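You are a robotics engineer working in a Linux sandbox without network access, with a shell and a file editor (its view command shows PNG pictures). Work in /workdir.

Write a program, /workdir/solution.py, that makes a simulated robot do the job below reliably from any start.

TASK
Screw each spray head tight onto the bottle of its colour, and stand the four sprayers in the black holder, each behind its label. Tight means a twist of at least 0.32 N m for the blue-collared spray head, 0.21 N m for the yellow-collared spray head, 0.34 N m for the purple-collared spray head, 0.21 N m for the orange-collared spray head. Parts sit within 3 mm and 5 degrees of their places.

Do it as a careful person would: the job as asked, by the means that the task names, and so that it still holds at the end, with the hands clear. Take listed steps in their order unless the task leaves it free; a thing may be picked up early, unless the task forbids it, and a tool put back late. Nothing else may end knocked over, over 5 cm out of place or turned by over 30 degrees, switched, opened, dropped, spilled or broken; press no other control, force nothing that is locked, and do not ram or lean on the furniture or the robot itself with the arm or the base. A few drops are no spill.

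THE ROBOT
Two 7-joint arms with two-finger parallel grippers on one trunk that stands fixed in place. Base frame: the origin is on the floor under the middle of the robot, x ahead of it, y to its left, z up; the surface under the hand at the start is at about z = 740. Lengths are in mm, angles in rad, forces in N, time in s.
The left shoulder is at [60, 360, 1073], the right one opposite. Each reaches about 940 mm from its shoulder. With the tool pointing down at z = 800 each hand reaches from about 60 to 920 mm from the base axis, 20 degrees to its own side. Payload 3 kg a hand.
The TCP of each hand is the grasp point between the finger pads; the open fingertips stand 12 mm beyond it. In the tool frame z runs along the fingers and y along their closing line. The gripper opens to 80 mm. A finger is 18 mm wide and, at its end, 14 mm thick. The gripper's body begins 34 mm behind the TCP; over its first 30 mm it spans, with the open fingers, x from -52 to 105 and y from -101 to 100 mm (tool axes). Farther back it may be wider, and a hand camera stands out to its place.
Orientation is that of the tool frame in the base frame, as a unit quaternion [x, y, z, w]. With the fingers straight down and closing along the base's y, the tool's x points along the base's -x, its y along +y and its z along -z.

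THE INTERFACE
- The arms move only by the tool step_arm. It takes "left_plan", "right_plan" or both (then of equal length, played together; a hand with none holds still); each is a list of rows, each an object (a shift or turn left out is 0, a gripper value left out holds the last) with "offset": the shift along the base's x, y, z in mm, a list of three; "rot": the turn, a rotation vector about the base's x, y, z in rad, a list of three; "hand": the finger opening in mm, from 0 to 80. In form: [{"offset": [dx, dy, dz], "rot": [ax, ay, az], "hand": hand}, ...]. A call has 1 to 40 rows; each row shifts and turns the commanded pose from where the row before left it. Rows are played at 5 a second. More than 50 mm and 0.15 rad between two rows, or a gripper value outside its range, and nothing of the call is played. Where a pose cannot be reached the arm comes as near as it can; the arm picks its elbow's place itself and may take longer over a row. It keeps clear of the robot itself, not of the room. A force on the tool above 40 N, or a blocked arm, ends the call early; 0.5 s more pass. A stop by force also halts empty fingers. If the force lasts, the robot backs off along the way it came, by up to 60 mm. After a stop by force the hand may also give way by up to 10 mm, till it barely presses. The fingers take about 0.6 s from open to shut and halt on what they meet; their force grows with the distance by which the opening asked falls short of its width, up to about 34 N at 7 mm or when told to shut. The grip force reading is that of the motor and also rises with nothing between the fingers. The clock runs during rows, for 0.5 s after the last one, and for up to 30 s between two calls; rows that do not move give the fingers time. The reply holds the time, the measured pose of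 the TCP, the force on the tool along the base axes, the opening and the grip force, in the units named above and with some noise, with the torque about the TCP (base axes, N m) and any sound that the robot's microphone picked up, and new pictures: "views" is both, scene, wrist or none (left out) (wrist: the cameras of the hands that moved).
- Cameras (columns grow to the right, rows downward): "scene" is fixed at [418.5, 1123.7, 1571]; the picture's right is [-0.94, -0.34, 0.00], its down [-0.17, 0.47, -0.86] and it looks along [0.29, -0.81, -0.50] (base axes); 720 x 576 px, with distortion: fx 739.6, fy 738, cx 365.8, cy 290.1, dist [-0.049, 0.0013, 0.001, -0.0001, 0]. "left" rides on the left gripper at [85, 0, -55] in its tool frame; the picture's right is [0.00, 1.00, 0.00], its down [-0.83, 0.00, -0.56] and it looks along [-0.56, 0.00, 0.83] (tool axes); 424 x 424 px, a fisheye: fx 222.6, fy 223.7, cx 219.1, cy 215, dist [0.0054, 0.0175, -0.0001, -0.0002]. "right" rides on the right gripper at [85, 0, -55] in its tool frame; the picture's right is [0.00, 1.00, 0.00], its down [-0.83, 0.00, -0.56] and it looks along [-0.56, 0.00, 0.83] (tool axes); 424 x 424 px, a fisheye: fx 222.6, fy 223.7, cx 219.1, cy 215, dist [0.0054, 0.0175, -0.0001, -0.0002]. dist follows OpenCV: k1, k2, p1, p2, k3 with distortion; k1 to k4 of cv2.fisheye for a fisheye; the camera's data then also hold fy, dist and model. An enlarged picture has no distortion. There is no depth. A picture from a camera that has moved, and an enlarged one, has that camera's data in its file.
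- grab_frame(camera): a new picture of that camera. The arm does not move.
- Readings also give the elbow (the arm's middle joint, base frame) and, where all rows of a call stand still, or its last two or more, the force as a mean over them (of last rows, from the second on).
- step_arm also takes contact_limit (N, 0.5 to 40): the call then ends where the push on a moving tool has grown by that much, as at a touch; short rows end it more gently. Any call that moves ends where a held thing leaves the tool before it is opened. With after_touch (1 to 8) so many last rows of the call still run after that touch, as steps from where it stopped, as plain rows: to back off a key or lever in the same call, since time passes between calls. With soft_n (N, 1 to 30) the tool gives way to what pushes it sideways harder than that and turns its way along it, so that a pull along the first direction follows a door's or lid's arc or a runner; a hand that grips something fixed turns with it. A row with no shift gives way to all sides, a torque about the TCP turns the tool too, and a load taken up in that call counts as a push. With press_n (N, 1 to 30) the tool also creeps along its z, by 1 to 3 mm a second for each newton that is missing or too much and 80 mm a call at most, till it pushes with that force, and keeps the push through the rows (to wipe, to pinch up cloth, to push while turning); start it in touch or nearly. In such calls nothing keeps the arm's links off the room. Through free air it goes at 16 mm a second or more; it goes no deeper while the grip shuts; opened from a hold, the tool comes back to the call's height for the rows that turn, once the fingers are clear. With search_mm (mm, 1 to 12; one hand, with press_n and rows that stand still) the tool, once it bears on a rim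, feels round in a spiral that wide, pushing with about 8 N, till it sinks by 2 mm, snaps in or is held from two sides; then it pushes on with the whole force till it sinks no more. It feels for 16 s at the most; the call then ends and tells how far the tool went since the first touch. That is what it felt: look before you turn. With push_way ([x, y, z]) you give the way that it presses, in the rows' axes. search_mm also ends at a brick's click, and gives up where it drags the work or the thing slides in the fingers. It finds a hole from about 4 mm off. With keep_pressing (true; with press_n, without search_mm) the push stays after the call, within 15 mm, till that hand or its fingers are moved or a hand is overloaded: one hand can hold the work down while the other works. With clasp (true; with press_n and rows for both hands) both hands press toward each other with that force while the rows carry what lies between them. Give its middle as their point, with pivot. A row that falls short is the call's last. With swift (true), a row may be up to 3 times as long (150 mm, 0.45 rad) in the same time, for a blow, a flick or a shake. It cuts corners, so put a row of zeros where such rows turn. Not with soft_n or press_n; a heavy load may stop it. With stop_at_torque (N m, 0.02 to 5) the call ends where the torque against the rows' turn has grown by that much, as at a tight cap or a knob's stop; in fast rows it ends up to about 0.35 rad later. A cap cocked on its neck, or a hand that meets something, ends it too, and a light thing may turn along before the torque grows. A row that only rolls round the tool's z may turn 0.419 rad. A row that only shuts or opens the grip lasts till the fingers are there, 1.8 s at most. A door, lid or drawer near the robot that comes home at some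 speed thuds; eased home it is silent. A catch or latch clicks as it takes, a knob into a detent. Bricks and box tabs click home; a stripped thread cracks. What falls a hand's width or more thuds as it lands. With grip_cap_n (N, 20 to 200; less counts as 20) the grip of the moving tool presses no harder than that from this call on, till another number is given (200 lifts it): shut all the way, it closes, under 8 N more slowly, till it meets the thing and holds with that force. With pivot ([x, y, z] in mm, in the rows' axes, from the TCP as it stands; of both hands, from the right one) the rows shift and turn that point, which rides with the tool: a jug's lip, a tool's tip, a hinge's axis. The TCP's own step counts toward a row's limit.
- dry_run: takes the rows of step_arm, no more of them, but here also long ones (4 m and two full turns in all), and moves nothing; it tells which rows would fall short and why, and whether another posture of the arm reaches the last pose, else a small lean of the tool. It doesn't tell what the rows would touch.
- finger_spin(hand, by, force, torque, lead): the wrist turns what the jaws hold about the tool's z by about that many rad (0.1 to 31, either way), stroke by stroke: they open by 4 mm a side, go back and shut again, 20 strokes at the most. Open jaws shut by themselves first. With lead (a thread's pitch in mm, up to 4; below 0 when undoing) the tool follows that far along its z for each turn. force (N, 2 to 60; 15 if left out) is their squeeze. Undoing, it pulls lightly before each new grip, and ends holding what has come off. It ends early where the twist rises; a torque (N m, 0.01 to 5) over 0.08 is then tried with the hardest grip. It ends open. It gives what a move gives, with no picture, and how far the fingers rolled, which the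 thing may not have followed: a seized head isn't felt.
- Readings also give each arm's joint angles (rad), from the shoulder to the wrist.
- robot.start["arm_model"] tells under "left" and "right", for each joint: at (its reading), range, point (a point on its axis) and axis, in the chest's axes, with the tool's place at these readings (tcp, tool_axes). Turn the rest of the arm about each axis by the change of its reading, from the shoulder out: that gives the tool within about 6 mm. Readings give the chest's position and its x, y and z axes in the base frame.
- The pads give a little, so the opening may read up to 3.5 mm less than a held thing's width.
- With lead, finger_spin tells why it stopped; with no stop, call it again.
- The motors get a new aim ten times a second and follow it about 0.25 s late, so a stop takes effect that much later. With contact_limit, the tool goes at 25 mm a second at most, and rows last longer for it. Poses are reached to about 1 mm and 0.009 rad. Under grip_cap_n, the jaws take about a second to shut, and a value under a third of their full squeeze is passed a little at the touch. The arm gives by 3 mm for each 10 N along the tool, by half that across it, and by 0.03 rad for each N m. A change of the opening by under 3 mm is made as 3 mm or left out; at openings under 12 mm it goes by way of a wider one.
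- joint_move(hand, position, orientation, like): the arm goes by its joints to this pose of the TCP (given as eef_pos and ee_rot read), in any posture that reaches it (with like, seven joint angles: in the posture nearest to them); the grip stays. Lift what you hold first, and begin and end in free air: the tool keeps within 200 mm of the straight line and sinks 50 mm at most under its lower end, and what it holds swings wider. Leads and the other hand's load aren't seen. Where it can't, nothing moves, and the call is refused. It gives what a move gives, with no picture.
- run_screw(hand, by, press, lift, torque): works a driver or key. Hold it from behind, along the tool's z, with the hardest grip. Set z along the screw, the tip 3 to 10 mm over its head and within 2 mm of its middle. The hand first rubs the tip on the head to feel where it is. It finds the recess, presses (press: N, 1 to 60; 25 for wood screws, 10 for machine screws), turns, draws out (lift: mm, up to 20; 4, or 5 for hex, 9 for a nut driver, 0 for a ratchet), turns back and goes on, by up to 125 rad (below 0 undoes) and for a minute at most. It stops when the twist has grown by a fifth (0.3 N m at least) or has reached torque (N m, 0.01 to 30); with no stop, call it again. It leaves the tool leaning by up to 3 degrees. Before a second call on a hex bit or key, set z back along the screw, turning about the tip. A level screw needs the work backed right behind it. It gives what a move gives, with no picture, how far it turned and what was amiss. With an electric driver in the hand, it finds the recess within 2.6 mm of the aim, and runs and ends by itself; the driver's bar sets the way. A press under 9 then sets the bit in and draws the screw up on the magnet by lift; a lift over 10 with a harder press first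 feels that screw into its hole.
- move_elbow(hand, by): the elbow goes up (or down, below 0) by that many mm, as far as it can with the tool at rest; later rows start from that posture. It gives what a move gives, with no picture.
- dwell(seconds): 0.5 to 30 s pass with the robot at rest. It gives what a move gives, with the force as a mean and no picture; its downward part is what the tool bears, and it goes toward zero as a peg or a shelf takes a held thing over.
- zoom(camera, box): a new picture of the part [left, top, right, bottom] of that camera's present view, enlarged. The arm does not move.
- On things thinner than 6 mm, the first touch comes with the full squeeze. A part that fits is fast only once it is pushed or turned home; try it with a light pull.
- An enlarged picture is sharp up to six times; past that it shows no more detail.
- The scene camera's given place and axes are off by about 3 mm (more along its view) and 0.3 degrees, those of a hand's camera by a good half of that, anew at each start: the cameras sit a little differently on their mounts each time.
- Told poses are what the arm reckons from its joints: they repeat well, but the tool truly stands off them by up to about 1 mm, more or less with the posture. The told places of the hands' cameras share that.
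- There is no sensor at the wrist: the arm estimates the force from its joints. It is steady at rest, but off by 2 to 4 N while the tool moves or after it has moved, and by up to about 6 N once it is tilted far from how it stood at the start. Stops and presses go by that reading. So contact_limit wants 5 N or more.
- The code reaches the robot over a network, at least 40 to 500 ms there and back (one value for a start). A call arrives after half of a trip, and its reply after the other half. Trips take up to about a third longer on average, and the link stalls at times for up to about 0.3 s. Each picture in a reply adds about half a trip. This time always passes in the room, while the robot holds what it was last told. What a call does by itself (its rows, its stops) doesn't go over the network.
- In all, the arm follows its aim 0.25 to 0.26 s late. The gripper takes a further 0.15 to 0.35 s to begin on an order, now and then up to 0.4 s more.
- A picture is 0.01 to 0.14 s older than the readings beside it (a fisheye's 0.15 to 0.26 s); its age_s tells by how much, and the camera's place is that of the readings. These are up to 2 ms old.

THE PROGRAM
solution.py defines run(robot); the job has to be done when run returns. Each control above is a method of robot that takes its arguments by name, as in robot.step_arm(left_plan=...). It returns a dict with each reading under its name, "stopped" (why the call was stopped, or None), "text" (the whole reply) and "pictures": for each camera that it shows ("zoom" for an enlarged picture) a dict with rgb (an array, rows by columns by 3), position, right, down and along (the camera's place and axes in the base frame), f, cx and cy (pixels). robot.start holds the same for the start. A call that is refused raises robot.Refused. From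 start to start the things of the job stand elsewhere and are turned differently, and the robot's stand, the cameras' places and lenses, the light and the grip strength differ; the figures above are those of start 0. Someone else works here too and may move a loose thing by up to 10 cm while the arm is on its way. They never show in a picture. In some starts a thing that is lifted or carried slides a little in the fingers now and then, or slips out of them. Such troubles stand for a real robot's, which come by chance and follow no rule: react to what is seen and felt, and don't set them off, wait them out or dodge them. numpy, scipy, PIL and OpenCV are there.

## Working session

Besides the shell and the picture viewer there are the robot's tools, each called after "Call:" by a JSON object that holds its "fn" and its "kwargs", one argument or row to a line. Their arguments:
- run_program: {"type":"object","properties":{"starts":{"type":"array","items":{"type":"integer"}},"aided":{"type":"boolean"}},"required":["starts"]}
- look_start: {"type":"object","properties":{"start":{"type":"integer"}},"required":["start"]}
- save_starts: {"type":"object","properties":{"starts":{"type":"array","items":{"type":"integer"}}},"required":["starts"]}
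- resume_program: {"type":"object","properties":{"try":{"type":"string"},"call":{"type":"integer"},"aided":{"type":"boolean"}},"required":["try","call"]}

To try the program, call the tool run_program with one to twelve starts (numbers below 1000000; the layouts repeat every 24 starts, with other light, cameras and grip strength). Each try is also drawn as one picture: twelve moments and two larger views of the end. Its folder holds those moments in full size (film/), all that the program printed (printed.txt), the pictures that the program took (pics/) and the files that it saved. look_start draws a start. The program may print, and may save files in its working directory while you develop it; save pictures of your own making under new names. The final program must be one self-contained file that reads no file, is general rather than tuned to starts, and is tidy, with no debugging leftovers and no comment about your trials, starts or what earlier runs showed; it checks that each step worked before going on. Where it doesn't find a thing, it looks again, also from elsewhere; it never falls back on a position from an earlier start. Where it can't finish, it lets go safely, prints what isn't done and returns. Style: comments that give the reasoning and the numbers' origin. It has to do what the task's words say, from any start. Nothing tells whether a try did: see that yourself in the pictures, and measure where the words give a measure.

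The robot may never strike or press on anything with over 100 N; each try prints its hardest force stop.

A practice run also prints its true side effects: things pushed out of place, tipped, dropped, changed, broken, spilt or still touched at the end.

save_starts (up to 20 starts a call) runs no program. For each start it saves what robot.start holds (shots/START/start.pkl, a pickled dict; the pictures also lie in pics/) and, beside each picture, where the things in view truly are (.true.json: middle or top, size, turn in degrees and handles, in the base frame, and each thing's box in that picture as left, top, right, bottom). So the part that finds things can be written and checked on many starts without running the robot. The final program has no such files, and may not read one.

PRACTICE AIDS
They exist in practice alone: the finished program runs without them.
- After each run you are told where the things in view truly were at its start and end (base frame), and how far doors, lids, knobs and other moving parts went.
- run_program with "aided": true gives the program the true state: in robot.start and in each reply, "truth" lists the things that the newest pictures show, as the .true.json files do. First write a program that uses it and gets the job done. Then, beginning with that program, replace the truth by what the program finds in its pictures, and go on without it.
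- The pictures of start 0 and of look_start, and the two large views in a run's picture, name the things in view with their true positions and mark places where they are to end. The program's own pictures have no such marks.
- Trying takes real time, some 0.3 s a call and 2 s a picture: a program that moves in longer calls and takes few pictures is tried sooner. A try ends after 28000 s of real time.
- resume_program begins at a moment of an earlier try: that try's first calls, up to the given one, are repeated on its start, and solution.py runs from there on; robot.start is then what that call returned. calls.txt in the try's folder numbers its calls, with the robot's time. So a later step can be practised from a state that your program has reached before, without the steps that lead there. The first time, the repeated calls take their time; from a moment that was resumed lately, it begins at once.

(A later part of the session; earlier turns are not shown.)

Call:
{"fn": "run_program", "kwargs": {
  "starts": [120,121,122,123,124,125,126,127,128,129,130,131]
}}

```text
start 120: the program ran to its end; ended at 1237 s after 706 calls; force stops 0; side effects: none; picture: runs/038_start120/film.png
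truly, at the start (base frame, mm): blue bottle middle [719.0, 344.0, 809.0], turned -91.0 degrees; yellow bottle middle [639.0, 199.0, 811.0], turned -109.0 degrees; purple bottle middle [864.0, 354.0, 809.0], turned -83.0 degrees; orange bottle middle [545.0, 344.0, 811.0], turned -61.0 degrees; blue-collared spray head middle [813.0, -235.0, 839.0], turned -90.0 degrees; yellow-collared spray head middle [603.0, -235.0, 839.0], turned -90.0 degrees; purple-collared spray head middle [673.0, -235.0, 839.0], turned -90.0 degrees; orange-collared spray head middle [743.0, -235.0, 839.0], turned -90.0 degrees; purple trigger middle [673.0, -207.0, 885.0], turned to -0.0 degrees (shut 0.0, open 20.0); yellow trigger middle [603.0, -207.0, 885.0], turned to -0.0 degrees (shut 0.0, open 20.0); orange trigger middle [743.0, -207.0, 885.0], turned to -0.0 degrees (shut 0.0, open 20.0); blue trigger middle [813.0, -207.0, 885.0], turned to -0.0 degrees (shut 0.0, open 20.0)
truly, at the end (base frame, mm): blue bottle middle [767.0, 215.0, 813.0], turned -150.0 degrees; yellow bottle middle [769.0, 113.0, 815.0], turned -124.0 degrees; purple bottle middle [768.0, 14.0, 813.0], turned 73.0 degrees; orange bottle middle [768.0, -88.0, 815.0], turned -101.0 degrees; blue-collared spray head middle [784.0, 214.0, 843.0], turned 180.0 degrees; yellow-collared spray head middle [786.0, 113.0, 846.0], turned -180.0 degrees; purple-collared spray head middle [785.0, 14.0, 843.0], turned -180.0 degrees; orange-collared spray head middle [785.0, -88.0, 846.0], turned -180.0 degrees; orange trigger middle [814.0, -88.0, 892.0], turned to -0.0 degrees (shut 0.0, open 20.0); blue trigger middle [813.0, 214.0, 889.0], turned to -0.0 degrees (shut 0.0, open 20.0); yellow trigger middle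 [814.0, 113.0, 892.0], turned to -0.0 degrees (shut 0.0, open 20.0); purple trigger middle [814.0, 14.0, 889.0], turned to -0.0 degrees (shut 0.0, open 20.0)
truly, parts that move: purple trigger turns from 0 (shut) to 20 (open) degrees: -0 at the start, -0 to -0 on the way, -0 at the end; yellow trigger turns from 0 (shut) to 20 (open) degrees: -0 at the start, -0 to -0 on the way, -0 at the end; orange trigger turns from 0 (shut) to 20 (open) degrees: -0 at the start, -0 to -0 on the way, -0 at the end; blue trigger turns from 0 (shut) to 20 (open) degrees: -0 at the start, -0 to -0 on the way, -0 at the end
Looking again: the orange head slipped out of the right hand
Looking again: the purple bottle slipped out of the left hand

start 121: the program ran to its end; ended at 1437 s after 843 calls; force stops 0; side effects: none; picture: runs/038_start121/film.png
truly, at the start (base frame, mm): blue bottle middle [650.0, 69.0, 809.0], turned -92.0 degrees; yellow bottle middle [549.0, -109.0, 811.0], turned -110.0 degrees; purple bottle middle [845.0, -19.0, 809.0], turned -108.0 degrees; orange bottle middle [524.0, 35.0, 811.0], turned -85.0 degrees; blue-collared spray head middle [767.0, -467.0, 760.0], turned -65.0 degrees; yellow-collared spray head middle [553.0, -535.0, 839.0], turned -90.0 degrees; purple-collared spray head middle [623.0, -535.0, 839.0], turned -90.0 degrees; orange-collared spray head middle [693.0, -535.0, 839.0], turned -90.0 degrees; yellow trigger middle [553.0, -507.0, 885.0], turned to -0.0 degrees (shut 0.0, open 20.0); purple trigger middle [623.0, -507.0, 885.0], turned to -0.0 degrees (shut 0.0, open 20.0); orange trigger middle [693.0, -507.0, 885.0], turned to -0.0 degrees (shut 0.0, open 20.0)
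truly, at the end (base frame, mm): blue bottle middle [717.0, -88.0, 813.0], turned -52.0 degrees; yellow bottle middle [718.0, -188.0, 815.0], turned -140.0 degrees; purple bottle middle [717.0, -287.0, 813.0], turned -166.0 degrees; orange bottle middle [718.0, -388.0, 815.0], turned -118.0 degrees; blue-collared spray head middle [734.0, -88.0, 843.0], turned -180.0 degrees; yellow-collared spray head middle [736.0, -188.0, 846.0], turned 180.0 degrees; purple-collared spray head middle [734.0, -288.0, 843.0], turned 179.0 degrees; orange-collared spray head middle [735.0, -388.0, 846.0], turned 180.0 degrees; orange trigger middle [763.0, -388.0, 892.0], turned to -0.0 degrees (shut 0.0, open 20.0); blue trigger middle [762.0, -88.0, 889.0], turned to -0.0 degrees (shut 0.0, open 20.0); yellow trigger middle [764.0, -188.0, 892.0], turned to -0.0 degrees (shut 0.0, open 20.0); purple trigger middle [763.0, -288.0, 889.0], turned to -0.0 degrees (shut 0.0, open 20.0)
truly, parts that move: yellow trigger turns from 0 (shut) to 20 (open) degrees: -0 at the start, -0 to -0 on the way, -0 at the end; purple trigger turns from 0 (shut) to 20 (open) degrees: -0 at the start, -0 to -0 on the way, -0 at the end; orange trigger turns from 0 (shut) to 20 (open) degrees: -0 at the start, -0 to -0 on the way, -0 at the end; blue trigger turns from 0 (shut) to 20 (open) degrees: -0 at the start, -0 to -0 on the way, -0 at the end

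start 122: the program ran to its end; ended at 1062 s after 640 calls; force stops 0; side effects: none; picture: runs/038_start122/film.png
truly, at the start (base frame, mm): blue bottle middle [612.0, 102.0, 809.0], turned -108.0 degrees; yellow bottle middle [503.0, -117.0, 811.0], turned -83.0 degrees; purple bottle middle [835.0, 56.0, 809.0], turned -72.0 degrees; orange bottle middle [428.0, 51.0, 811.0], turned -95.0 degrees; blue-collared spray head middle [713.0, -485.0, 839.0], turned -90.0 degrees; yellow-collared spray head middle [503.0, -485.0, 839.0], turned -90.0 degrees; purple-collared spray head middle [574.0, -451.0, 766.0], turned 91.0 degrees; orange-collared spray head middle [643.0, -485.0, 839.0], turned -90.0 degrees; yellow trigger middle [503.0, -457.0, 885.0], turned to -0.0 degrees (shut 0.0, open 20.0); orange trigger middle [643.0, -457.0, 885.0], turned to -0.0 degrees (shut 0.0, open 20.0); blue trigger middle [713.0, -457.0, 885.0], turned to -0.0 degrees (shut 0.0, open 20.0); purple trigger middle [620.0, -480.0, 760.0], turned to -0.0 degrees (shut 0.0, open 20.0)
truly, at the end (base frame, mm): blue bottle middle [667.0, -37.0, 813.0], turned -141.0 degrees; yellow bottle middle [668.0, -137.0, 815.0], turned 105.0 degrees; purple bottle middle [668.0, -237.0, 814.0], turned -114.0 degrees; orange bottle middle [667.0, -338.0, 815.0], turned -106.0 degrees; blue-collared spray head middle [684.0, -37.0, 843.0], turned -180.0 degrees; yellow-collared spray head middle [685.0, -137.0, 846.0], turned -180.0 degrees; purple-collared spray head middle [685.0, -237.0, 843.0], turned 180.0 degrees; orange-collared spray head middle [684.0, -338.0, 846.0], turned 179.0 degrees; orange trigger middle [713.0, -338.0, 892.0], turned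 to -0.0 degrees (shut 0.0, open 20.0); blue trigger middle [712.0, -36.0, 889.0], turned to -0.0 degrees (shut 0.0, open 20.0); yellow trigger middle [713.0, -137.0, 892.0], turned to -0.0 degrees (shut 0.0, open 20.0); purple trigger middle [714.0, -238.0, 889.0], turned to -0.0 degrees (shut 0.0, open 20.0)
truly, parts that move: yellow trigger turns from 0 (shut) to 20 (open) degrees: -0 at the start, -0 to -0 on the way, -0 at the end; orange trigger turns from 0 (shut) to 20 (open) degrees: -0 at the start, -0 to -0 on the way, -0 at the end; blue trigger turns from 0 (shut) to 20 (open) degrees: -0 at the start, -0 to -0 on the way, -0 at the end; purple trigger turns from 0 (shut) to 20 (open) degrees: -0 at the start, -0 to -0 on the way, -0 at the end

start 123: the program ran to its end; ended at 1218 s after 728 calls; force stops 0; side effects: none; picture: runs/038_start123/film.png
truly, at the start (base frame, mm): blue bottle middle [714.0, 294.0, 809.0], turned -97.0 degrees; yellow bottle middle [543.0, 99.0, 811.0], turned -127.0 degrees; purple bottle middle [937.0, 274.0, 809.0], turned -45.0 degrees; orange bottle middle [593.0, 265.0, 811.0], turned 175.0 degrees; blue-collared spray head middle [813.0, -285.0, 839.0], turned -90.0 degrees; yellow-collared spray head middle [603.0, -285.0, 839.0], turned -90.0 degrees; purple-collared spray head middle [673.0, -285.0, 839.0], turned -90.0 degrees; orange-collared spray head middle [743.0, -285.0, 839.0], turned -90.0 degrees; purple trigger middle [673.0, -257.0, 885.0], turned to -0.0 degrees (shut 0.0, open 20.0); yellow trigger middle [603.0, -257.0, 885.0], turned to -0.0 degrees (shut 0.0, open 20.0); orange trigger middle [743.0, -257.0, 885.0], turned to -0.0 degrees (shut 0.0, open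 20.0); blue trigger middle [813.0, -257.0, 885.0], turned to -0.0 degrees (shut 0.0, open 20.0)
truly, at the end (base frame, mm): blue bottle middle [768.0, 163.0, 813.0], turned -137.0 degrees; yellow bottle middle [768.0, 63.0, 815.0], turned -161.0 degrees; purple bottle middle [768.0, -36.0, 813.0], turned -136.0 degrees; orange bottle middle [769.0, -138.0, 815.0], turned 155.0 degrees; blue-collared spray head middle [785.0, 163.0, 843.0], turned 180.0 degrees; yellow-collared spray head middle [785.0, 63.0, 846.0], turned -179.0 degrees; purple-collared spray head middle [785.0, -36.0, 843.0], turned -180.0 degrees; orange-collared spray head middle [786.0, -138.0, 846.0], turned 180.0 degrees; orange trigger middle [814.0, -138.0, 892.0], turned to -0.0 degrees (shut 0.0, open 20.0); blue trigger middle [814.0, 163.0, 889.0], turned to -0.0 degrees (shut 0.0, open 20.0); yellow trigger middle [813.0, 64.0, 892.0], turned to -0.0 degrees (shut 0.0, open 20.0); purple trigger middle [813.0, -36.0, 889.0], turned to -0.0 degrees (shut 0.0, open 20.0)
truly, parts that move: purple trigger turns from 0 (shut) to 20 (open) degrees: -0 at the start, -0 to -0 on the way, -0 at the end; yellow trigger turns from 0 (shut) to 20 (open) degrees: -0 at the start, -0 to -0 on the way, -0 at the end; orange trigger turns from 0 (shut) to 20 (open) degrees: -0 at the start, -0 to -0 on the way, -0 at the end; blue trigger turns from 0 (shut) to 20 (open) degrees: -0 at the start, -0 to -0 on the way, -0 at the end
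Looking again: the yellow bottle slipped out of the right hand

start 124: the program ran to its end; ended at 1188 s after 700 calls; force stops 0; side effects: none; picture: runs/038_start124/film.png
truly, at the start (base frame, mm): blue bottle middle [679.0, 291.0, 809.0], turned -97.0 degrees; yellow bottle middle [544.0, 162.0, 811.0], turned -122.0 degrees; purple bottle middle [866.0, 231.0, 809.0], turned -156.0 degrees; orange bottle middle [557.0, 297.0, 811.0], turned -87.0 degrees; blue-collared spray head middle [813.0, -285.0, 839.0], turned -90.0 degrees; yellow-collared spray head middle [603.0, -285.0, 839.0], turned -90.0 degrees; purple-collared spray head middle [673.0, -285.0, 839.0], turned -90.0 degrees; orange-collared spray head middle [743.0, -285.0, 839.0], turned -90.0 degrees; yellow trigger middle [603.0, -257.0, 885.0], turned to -0.0 degrees (shut 0.0, open 20.0); purple trigger middle [673.0, -257.0, 885.0], turned to -0.0 degrees (shut 0.0, open 20.0); orange trigger middle [743.0, -257.0, 885.0], turned to -0.0 degrees (shut 0.0, open 20.0); blue trigger middle [813.0, -257.0, 885.0], turned to -0.0 degrees (shut 0.0, open 20.0)
truly, at the end (base frame, mm): blue bottle middle [768.0, 164.0, 813.0], turned -149.0 degrees; yellow bottle middle [769.0, 64.0, 815.0], turned -145.0 degrees; purple bottle middle [767.0, -37.0, 813.0], turned 165.0 degrees; orange bottle middle [768.0, -137.0, 815.0], turned -136.0 degrees; blue-collared spray head middle [785.0, 164.0, 843.0], turned 180.0 degrees; yellow-collared spray head middle [786.0, 64.0, 846.0], turned -179.0 degrees; purple-collared spray head middle [784.0, -37.0, 843.0], turned -179.0 degrees; orange-collared spray head middle [785.0, -137.0, 846.0], turned 180.0 degrees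; orange trigger middle [814.0, -138.0, 892.0], turned to -0.0 degrees (shut 0.0, open 20.0); blue trigger middle [814.0, 164.0, 889.0], turned to -0.0 degrees (shut 0.0, open 20.0); yellow trigger middle [814.0, 64.0, 892.0], turned to -0.0 degrees (shut 0.0, open 20.0); purple trigger middle [813.0, -36.0, 889.0], turned to -0.0 degrees (shut 0.0, open 20.0)
truly, parts that move: yellow trigger turns from 0 (shut) to 20 (open) degrees: -0 at the start, -0 to -0 on the way, -0 at the end; purple trigger turns from 0 (shut) to 20 (open) degrees: -0 at the start, -0 to -0 on the way, -0 at the end; orange trigger turns from 0 (shut) to 20 (open) degrees: -0 at the start, -0 to -0 on the way, -0 at the end; blue trigger turns from 0 (shut) to 20 (open) degrees: -0 at the start, -0 to -0 on the way, -0 at the end
Looking again: the orange head slipped out of the right hand

start 125: the program ran to its end; ended at 1120 s after 645 calls; force stops 0; side effects: none; picture: runs/038_start125/film.png
truly, at the start (base frame, mm): blue bottle middle [703.0, 307.0, 809.0], turned -92.0 degrees; yellow bottle middle [612.0, 28.0, 811.0], turned 72.0 degrees; purple bottle middle [931.0, 196.0, 809.0], turned -117.0 degrees; orange bottle middle [582.0, 195.0, 811.0], turned -66.0 degrees; blue-collared spray head middle [813.0, -285.0, 839.0], turned -90.0 degrees; yellow-collared spray head middle [603.0, -285.0, 839.0], turned -90.0 degrees; purple-collared spray head middle [673.0, -285.0, 839.0], turned -90.0 degrees; orange-collared spray head middle [743.0, -285.0, 839.0], turned -90.0 degrees; yellow trigger middle [603.0, -257.0, 885.0], turned to -0.0 degrees (shut 0.0, open 20.0); purple trigger middle [673.0, -257.0, 885.0], turned to -0.0 degrees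 (shut 0.0, open 20.0); orange trigger middle [743.0, -257.0, 885.0], turned to -0.0 degrees (shut 0.0, open 20.0); blue trigger middle [813.0, -257.0, 885.0], turned to -0.0 degrees (shut 0.0, open 20.0); lane divider middle [648.0, -575.0, 775.0], turned -90.0 degrees
truly, at the end (base frame, mm): blue bottle middle [768.0, 163.0, 813.0], turned -117.0 degrees; yellow bottle middle [768.0, 62.0, 815.0], turned 57.0 degrees; purple bottle middle [768.0, -37.0, 813.0], turned -144.0 degrees; orange bottle middle [768.0, -138.0, 815.0], turned -102.0 degrees; blue-collared spray head middle [785.0, 162.0, 843.0], turned 180.0 degrees; yellow-collared spray head middle [785.0, 63.0, 846.0], turned -179.0 degrees; purple-collared spray head middle [785.0, -37.0, 843.0], turned -179.0 degrees; orange-collared spray head middle [786.0, -138.0, 846.0], turned 179.0 degrees; orange trigger middle [814.0, -138.0, 892.0], turned to -0.0 degrees (shut 0.0, open 20.0); blue trigger middle [813.0, 162.0, 889.0], turned to -0.0 degrees (shut 0.0, open 20.0); yellow trigger middle [813.0, 63.0, 892.0], turned to -0.0 degrees (shut 0.0, open 20.0); purple trigger middle [814.0, -36.0, 889.0], turned to -0.0 degrees (shut 0.0, open 20.0)
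truly, parts that move: yellow trigger turns from 0 (shut) to 20 (open) degrees: -0 at the start, -0 to -0 on the way, -0 at the end; purple trigger turns from 0 (shut) to 20 (open) degrees: -0 at the start, -0 to -0 on the way, -0 at the end; orange trigger turns from 0 (shut) to 20 (open) degrees: -0 at the start, -0 to -0 on the way, -0 at the end; blue trigger turns from 0 (shut) to 20 (open) degrees: -0 at the start, -0 to -0 on the way, -0 at the end

start 126: the program ran to its end; ended at 1336 s after 726 calls; force stops 0; side effects: none; picture: runs/038_start126/film.png
truly, at the start (base frame, mm): blue bottle middle [617.0, 81.0, 809.0], turned -81.0 degrees; yellow bottle middle [482.0, -30.0, 811.0], turned -97.0 degrees; purple bottle middle [834.0, 55.0, 809.0], turned -53.0 degrees; orange bottle middle [475.0, 104.0, 811.0], turned -23.0 degrees; blue-collared spray head middle [713.0, -485.0, 839.0], turned -90.0 degrees; yellow-collared spray head middle [503.0, -485.0, 839.0], turned -90.0 degrees; purple-collared spray head middle [573.0, -485.0, 839.0], turned -90.0 degrees; orange-collared spray head middle [643.0, -485.0, 839.0], turned -90.0 degrees; yellow trigger middle [503.0, -457.0, 885.0], turned to -0.0 degrees (shut 0.0, open 20.0); purple trigger middle [573.0, -457.0, 885.0], turned to -0.0 degrees (shut 0.0, open 20.0); orange trigger middle [643.0, -457.0, 885.0], turned to -0.0 degrees (shut 0.0, open 20.0); blue trigger middle [713.0, -457.0, 885.0], turned to -0.0 degrees (shut 0.0, open 20.0)
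truly, at the end (base frame, mm): blue bottle middle [667.0, -37.0, 813.0], turned -103.0 degrees; yellow bottle middle [668.0, -138.0, 815.0], turned 12.0 degrees; purple bottle middle [668.0, -237.0, 813.0], turned -88.0 degrees; orange bottle middle [669.0, -338.0, 815.0], turned -38.0 degrees; blue-collared spray head middle [684.0, -37.0, 843.0], turned -180.0 degrees; yellow-collared spray head middle [685.0, -138.0, 846.0], turned -180.0 degrees; purple-collared spray head middle [685.0, -237.0, 843.0], turned 180.0 degrees; orange-collared spray head middle [686.0, -339.0, 846.0], turned 178.0 degrees; orange trigger middle [714.0, -340.0, 892.0], turned to -0.0 degrees (shut 0.0, open 20.0); blue trigger middle [712.0, -37.0, 889.0], turned to -0.0 degrees (shut 0.0, open 20.0); yellow trigger middle [713.0, -138.0, 892.0], turned to -0.0 degrees (shut 0.0, open 20.0); purple trigger middle [713.0, -237.0, 889.0], turned to -0.0 degrees (shut 0.0, open 20.0)
truly, parts that move: yellow trigger turns from 0 (shut) to 20 (open) degrees: -0 at the start, -0 to -0 on the way, -0 at the end; purple trigger turns from 0 (shut) to 20 (open) degrees: -0 at the start, -0 to -0 on the way, -0 at the end; orange trigger turns from 0 (shut) to 20 (open) degrees: -0 at the start, -0 to -0 on the way, -0 at the end; blue trigger turns from 0 (shut) to 20 (open) degrees: -0 at the start, -0 to -0 on the way, -0 at the end
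Looking again: the yellow head slipped out of the right hand

start 127: the program ran to its end; ended at 1134 s after 672 calls; force stops 0; side effects: none; picture: runs/038_start127/film.png
truly, at the start (base frame, mm): blue bottle middle [714.0, 259.0, 809.0], turned -88.0 degrees; yellow bottle middle [535.0, -8.0, 811.0], turned -104.0 degrees; purple bottle middle [929.0, 132.0, 809.0], turned -170.0 degrees; orange bottle middle [595.0, 159.0, 811.0], turned -125.0 degrees; blue-collared spray head middle [813.0, -335.0, 839.0], turned -90.0 degrees; yellow-collared spray head middle [603.0, -335.0, 839.0], turned -90.0 degrees; purple-collared spray head middle [673.0, -335.0, 839.0], turned -90.0 degrees; orange-collared spray head middle [743.0, -335.0, 839.0], turned -90.0 degrees; yellow trigger middle [603.0, -307.0, 885.0], turned to -0.0 degrees (shut 0.0, open 20.0); purple trigger middle [673.0, -307.0, 885.0], turned to -0.0 degrees (shut 0.0, open 20.0); orange trigger middle [743.0, -307.0, 885.0], turned to -0.0 degrees (shut 0.0, open 20.0); blue trigger middle [813.0, -307.0, 885.0], turned to -0.0 degrees (shut 0.0, open 20.0)
truly, at the end (base frame, mm): blue bottle middle [767.0, 113.0, 813.0], turned -127.0 degrees; yellow bottle middle [768.0, 12.0, 815.0], turned -112.0 degrees; purple bottle middle [768.0, -87.0, 813.0], turned 99.0 degrees; orange bottle middle [767.0, -188.0, 815.0], turned -151.0 degrees; blue-collared spray head middle [784.0, 113.0, 843.0], turned 180.0 degrees; yellow-collared spray head middle [785.0, 12.0, 846.0], turned -180.0 degrees; purple-collared spray head middle [786.0, -88.0, 843.0], turned 179.0 degrees; orange-collared spray head middle [784.0, -188.0, 846.0], turned 180.0 degrees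; orange trigger middle [813.0, -189.0, 892.0], turned to -0.0 degrees (shut 0.0, open 20.0); blue trigger middle [812.0, 113.0, 889.0], turned to -0.0 degrees (shut 0.0, open 20.0); yellow trigger middle [814.0, 12.0, 892.0], turned to -0.0 degrees (shut 0.0, open 20.0); purple trigger middle [814.0, -88.0, 889.0], turned to -0.0 degrees (shut 0.0, open 20.0)
truly, parts that move: yellow trigger turns from 0 (shut) to 20 (open) degrees: -0 at the start, -0 to -0 on the way, -0 at the end; purple trigger turns from 0 (shut) to 20 (open) degrees: -0 at the start, -0 to -0 on the way, -0 at the end; orange trigger turns from 0 (shut) to 20 (open) degrees: -0 at the start, -0 to -0 on the way, -0 at the end; blue trigger turns from 0 (shut) to 20 (open) degrees: -0 at the start, -0 to -0 on the way, -0 at the end

start 128: the program ran to its end; ended at 1309 s after 656 calls; force stops 0; side effects: none; picture: runs/038_start128/film.png
truly, at the start (base frame, mm): blue bottle middle [715.0, 387.0, 809.0], turned -83.0 degrees; yellow bottle middle [611.0, 142.0, 811.0], turned 51.0 degrees; purple bottle middle [919.0, 300.0, 809.0], turned -45.0 degrees; orange bottle middle [582.0, 324.0, 811.0], turned 146.0 degrees; blue-collared spray head middle [853.0, -166.0, 766.0], turned -142.0 degrees; yellow-collared spray head middle [603.0, -185.0, 839.0], turned -90.0 degrees; purple-collared spray head middle [673.0, -185.0, 839.0], turned -90.0 degrees; orange-collared spray head middle [743.0, -185.0, 839.0], turned -90.0 degrees; yellow trigger middle [603.0, -157.0, 885.0], turned to -0.0 degrees (shut 0.0, open 20.0); purple trigger middle [673.0, -157.0, 885.0], turned to -0.0 degrees (shut 0.0, open 20.0); orange trigger middle [743.0, -157.0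, 885.0], turned to -0.0 degrees (shut 0.0, open 20.0); lane divider middle [648.0, -475.0, 775.0], turned -90.0 degrees; blue trigger middle [848.0, -112.0, 760.0], turned to -0.0 degrees (shut 0.0, open 20.0)
truly, at the end (base frame, mm): blue bottle middle [715.0, 387.0, 809.0], turned -83.0 degrees; yellow bottle middle [768.0, 164.0, 815.0], turned 36.0 degrees; purple bottle middle [535.0, 50.0, 809.0], turned 145.0 degrees; orange bottle middle [545.0, 208.0, 811.0], turned 70.0 degrees; blue-collared spray head middle [853.0, -166.0, 766.0], turned -142.0 degrees; yellow-collared spray head middle [785.0, 164.0, 846.0], turned -179.0 degrees; purple-collared spray head middle [788.0, 62.0, 776.0], turned 119.0 degrees; orange-collared spray head middle [551.0, 192.0, 842.0], turned 111.0 degrees; orange trigger middle [561.0, 166.0, 888.0], turned to -0.0 degrees (shut 0.0, open 20.0); yellow trigger middle [814.0, 164.0, 892.0], turned to -0.0 degrees (shut 0.0, open 20.0); purple trigger middle [761.0, 15.0, 778.0], turned to -0.0 degrees (shut 0.0, open 20.0); blue trigger middle [848.0, -112.0, 760.0], turned to -0.0 degrees (shut 0.0, open 20.0)
truly, parts that move: yellow trigger turns from 0 (shut) to 20 (open) degrees: -0 at the start, -0 to -0 on the way, -0 at the end; purple trigger turns from 0 (shut) to 20 (open) degrees: -0 at the start, -0 to -0 on the way, -0 at the end; orange trigger turns from 0 (shut) to 20 (open) degrees: -0 at the start, -0 to -0 on the way, -0 at the end; blue trigger turns from 0 (shut) to 20 (open) degrees: -0 at the start, -0 to -0 on the way, -0 at the end
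Looking again: the yellow bottle is not where it was
Looking again: the purple head slipped out of the right hand
Looking again: no hand can take the orange sprayer to its cup
Looking again: no hand can take the orange sprayer to its cup
Looking again: no hand can take the orange sprayer to its cup
Looking again: no hand can take the orange sprayer to its cup
Looking again: no hand can take the orange sprayer to its cup
Looking again: no hand can take the orange sprayer to its cup
Looking again: no hand can take the orange sprayer to its cup
Looking again: no hand can take the orange sprayer to its cup
Looking again: no hand can take the orange sprayer to its cup
Looking again: no hand can take the orange sprayer to its cup
Looking again: no hand can take the orange sprayer to its cup
Looking again: no hand can take the orange sprayer to its cup
Looking again: no hand can take the orange sprayer to its cup
Looking again: no hand can take the orange sprayer to its cup
Looking again: no hand can take the orange sprayer to its cup
Looking again: no hand can take the orange sprayer to its cup
Looking again: no hand can take the orange sprayer to its cup
Looking again: no hand can take the orange sprayer to its cup
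Looking again: no hand can take the orange sprayer to its cup
Looking again: no hand can take the orange sprayer to its cup
Looking again: no hand can take the orange sprayer to its cup
Looking again: no hand can take the orange sprayer to its cup
Not done: the blue sprayer
Not done: the purple sprayer
Not done: the orange sprayer

start 129: the program ran to its end; ended at 1361 s after 664 calls; force stops 0; side effects: none; picture: runs/038_start129/film.png
truly, at the start (base frame, mm): blue bottle middle [706.0, 349.0, 809.0], turned -84.0 degrees; yellow bottle middle [617.0, 138.0, 811.0], turned -100.0 degrees; purple bottle middle [864.0, 339.0, 809.0], turned -80.0 degrees; orange bottle middle [553.0, 348.0, 811.0], turned -34.0 degrees; blue-collared spray head middle [813.0, -235.0, 839.0], turned -90.0 degrees; yellow-collared spray head middle [603.0, -235.0, 839.0], turned -90.0 degrees; purple-collared spray head middle [673.0, -235.0, 839.0], turned -90.0 degrees; orange-collared spray head middle [743.0, -235.0, 839.0], turned -90.0 degrees; purple trigger middle [673.0, -207.0, 885.0], turned to -0.0 degrees (shut 0.0, open 20.0); yellow trigger middle [603.0, -207.0, 885.0], turned to -0.0 degrees (shut 0.0, open 20.0); orange trigger middle [743.0, -207.0, 885.0], turned to -0.0 degrees (shut 0.0, open 20.0); blue trigger middle [813.0, -207.0, 885.0], turned to -0.0 degrees (shut 0.0, open 20.0)
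truly, at the end (base frame, mm): blue bottle middle [767.0, 214.0, 813.0], turned -104.0 degrees; yellow bottle middle [768.0, 113.0, 815.0], turned 86.0 degrees; purple bottle middle [768.0, 14.0, 813.0], turned -126.0 degrees; orange bottle middle [769.0, -88.0, 815.0], turned -77.0 degrees; blue-collared spray head middle [784.0, 215.0, 843.0], turned -178.0 degrees; yellow-collared spray head middle [785.0, 113.0, 846.0], turned -180.0 degrees; purple-collared spray head middle [785.0, 14.0, 843.0], turned -180.0 degrees; orange-collared spray head middle [786.0, -88.0, 846.0], turned 179.0 degrees; orange trigger middle [814.0, -89.0, 892.0], turned to -0.0 degrees (shut 0.0, open 20.0); blue trigger middle [812.0, 216.0, 889.0], turned to -0.0 degrees (shut 0.0, open 20.0); yellow trigger middle [813.0, 113.0, 892.0], turned to -0.0 degrees (shut 0.0, open 20.0); purple trigger middle [813.0, 14.0, 889.0], turned to -0.0 degrees (shut 0.0, open 20.0)
truly, parts that move: purple trigger turns from 0 (shut) to 20 (open) degrees: -0 at the start, -0 to -0 on the way, -0 at the end; yellow trigger turns from 0 (shut) to 20 (open) degrees: -0 at the start, -0 to -0 on the way, -0 at the end; orange trigger turns from 0 (shut) to 20 (open) degrees: -0 at the start, -0 to -0 on the way, -0 at the end; blue trigger turns from 0 (shut) to 20 (open) degrees: -0 at the start, -0 to -0 on the way, -0 at the end
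Looking again: the yellow bottle slipped out of the left hand
Looking again: the blue bottle slipped out of the left hand

start 130: the program ran to its end; ended at 1201 s after 708 calls; force stops 0; side effects: none; picture: runs/038_start130/film.png
truly, at the start (base frame, mm): blue bottle middle [715.0, 301.0, 809.0], turned 3.0 degrees; yellow bottle middle [590.0, 85.0, 811.0], turned 177.0 degrees; purple bottle middle [941.0, 257.0, 809.0], turned -58.0 degrees; orange bottle middle [542.0, 234.0, 811.0], turned -94.0 degrees; blue-collared spray head middle [813.0, -285.0, 839.0], turned -90.0 degrees; yellow-collared spray head middle [616.0, -216.0, 764.0], turned -75.0 degrees; purple-collared spray head middle [673.0, -285.0, 839.0], turned -90.0 degrees; orange-collared spray head middle [743.0, -285.0, 839.0], turned -90.0 degrees; purple trigger middle [673.0, -257.0, 885.0], turned to -0.0 degrees (shut 0.0, open 20.0); orange trigger middle [743.0, -257.0, 885.0], turned to -0.0 degrees (shut 0.0, open 20.0); blue trigger middle [813.0, -257.0, 885.0], turned to -0.0 degrees (shut 0.0, open 20.0); yellow trigger middle [565.0, -201.0, 755.0], turned to -0.0 degrees (shut 0.0, open 20.0)
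truly, at the end (base frame, mm): blue bottle middle [767.0, 163.0, 813.0], turned -2.0 degrees; yellow bottle middle [768.0, 63.0, 815.0], turned -99.0 degrees; purple bottle middle [768.0, -36.0, 813.0], turned 167.0 degrees; orange bottle middle [768.0, -137.0, 815.0], turned -110.0 degrees; blue-collared spray head middle [784.0, 164.0, 843.0], turned -180.0 degrees; yellow-collared spray head middle [785.0, 63.0, 846.0], turned -180.0 degrees; purple-collared spray head middle [785.0, -36.0, 843.0], turned -180.0 degrees; orange-collared spray head middle [785.0, -138.0, 846.0], turned 180.0 degrees; orange trigger middle [813.0, -138.0, 892.0], turned to -0.0 degrees (shut 0.0, open 20.0); blue trigger middle [813.0, 164.0, 889.0], turned to -0.0 degrees (shut 0.0, open 20.0); yellow trigger middle [813.0, 63.0, 892.0], turned to -0.0 degrees (shut 0.0, open 20.0); purple trigger middle [813.0, -36.0, 889.0], turned to -0.0 degrees (shut 0.0, open 20.0)
truly, parts that move: purple trigger turns from 0 (shut) to 20 (open) degrees: -0 at the start, -0 to -0 on the way, -0 at the end; orange trigger turns from 0 (shut) to 20 (open) degrees: -0 at the start, -0 to -0 on the way, -0 at the end; blue trigger turns from 0 (shut) to 20 (open) degrees: -0 at the start, -0 to -0 on the way, -0 at the end; yellow trigger turns from 0 (shut) to 20 (open) degrees: -0 at the start, -0 to -0 on the way, -0 at the end
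Looking again: the blue bottle slipped out of the left hand

start 131: the program ran to its end; ended at 1355 s after 752 calls; force stops 0; side effects: none; picture: runs/038_start131/film.png
truly, at the start (base frame, mm): blue bottle middle [708.0, 310.0, 809.0], turned -88.0 degrees; yellow bottle middle [592.0, 108.0, 811.0], turned 147.0 degrees; purple bottle middle [864.0, 323.0, 809.0], turned -93.0 degrees; orange bottle middle [580.0, 240.0, 811.0], turned -148.0 degrees; blue-collared spray head middle [813.0, -285.0, 839.0], turned -90.0 degrees; yellow-collared spray head middle [594.0, -229.0, 761.0], turned 61.0 degrees; purple-collared spray head middle [673.0, -285.0, 839.0], turned -90.0 degrees; orange-collared spray head middle [743.0, -285.0, 839.0], turned -90.0 degrees; purple trigger middle [673.0, -257.0, 885.0], turned to -0.0 degrees (shut 0.0, open 20.0); orange trigger middle [743.0, -257.0, 885.0], turned to -0.0 degrees (shut 0.0, open 20.0); yellow trigger middle [621.0, -276.0, 756.0], turned to -0.0 degrees (shut 0.0, open 20.0); blue trigger middle [813.0, -257.0, 885.0], turned to -0.0 degrees (shut 0.0, open 20.0)
truly, at the end (base frame, mm): blue bottle middle [767.0, 163.0, 813.0], turned -123.0 degrees; yellow bottle middle [768.0, 63.0, 815.0], turned -153.0 degrees; purple bottle middle [768.0, -37.0, 813.0], turned -131.0 degrees; orange bottle middle [768.0, -137.0, 815.0], turned 175.0 degrees; blue-collared spray head middle [784.0, 163.0, 843.0], turned 179.0 degrees; yellow-collared spray head middle [785.0, 63.0, 846.0], turned -180.0 degrees; purple-collared spray head middle [785.0, -37.0, 843.0], turned -180.0 degrees; orange-collared spray head middle [785.0, -137.0, 846.0], turned 179.0 degrees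; orange trigger middle [813.0, -138.0, 892.0], turned to -0.0 degrees (shut 0.0, open 20.0); blue trigger middle [813.0, 163.0, 889.0], turned to -0.0 degrees (shut 0.0, open 20.0); yellow trigger middle [814.0, 63.0, 892.0], turned to -0.0 degrees (shut 0.0, open 20.0); purple trigger middle [813.0, -37.0, 889.0], turned to -0.0 degrees (shut 0.0, open 20.0)
truly, parts that move: purple trigger turns from 0 (shut) to 20 (open) degrees: -0 at the start, -0 to -0 on the way, -0 at the end; orange trigger turns from 0 (shut) to 20 (open) degrees: -0 at the start, -0 to -0 on the way, -0 at the end; yellow trigger turns from 0 (shut) to 20 (open) degrees: -0 at the start, -0 to -0 on the way, -0 at the end; blue trigger turns from 0 (shut) to 20 (open) degrees: -0 at the start, -0 to -0 on the way, -0 at the end
Looking again: the yellow bottle is not where it was
Looking again: the purple head slipped out of the right hand
```

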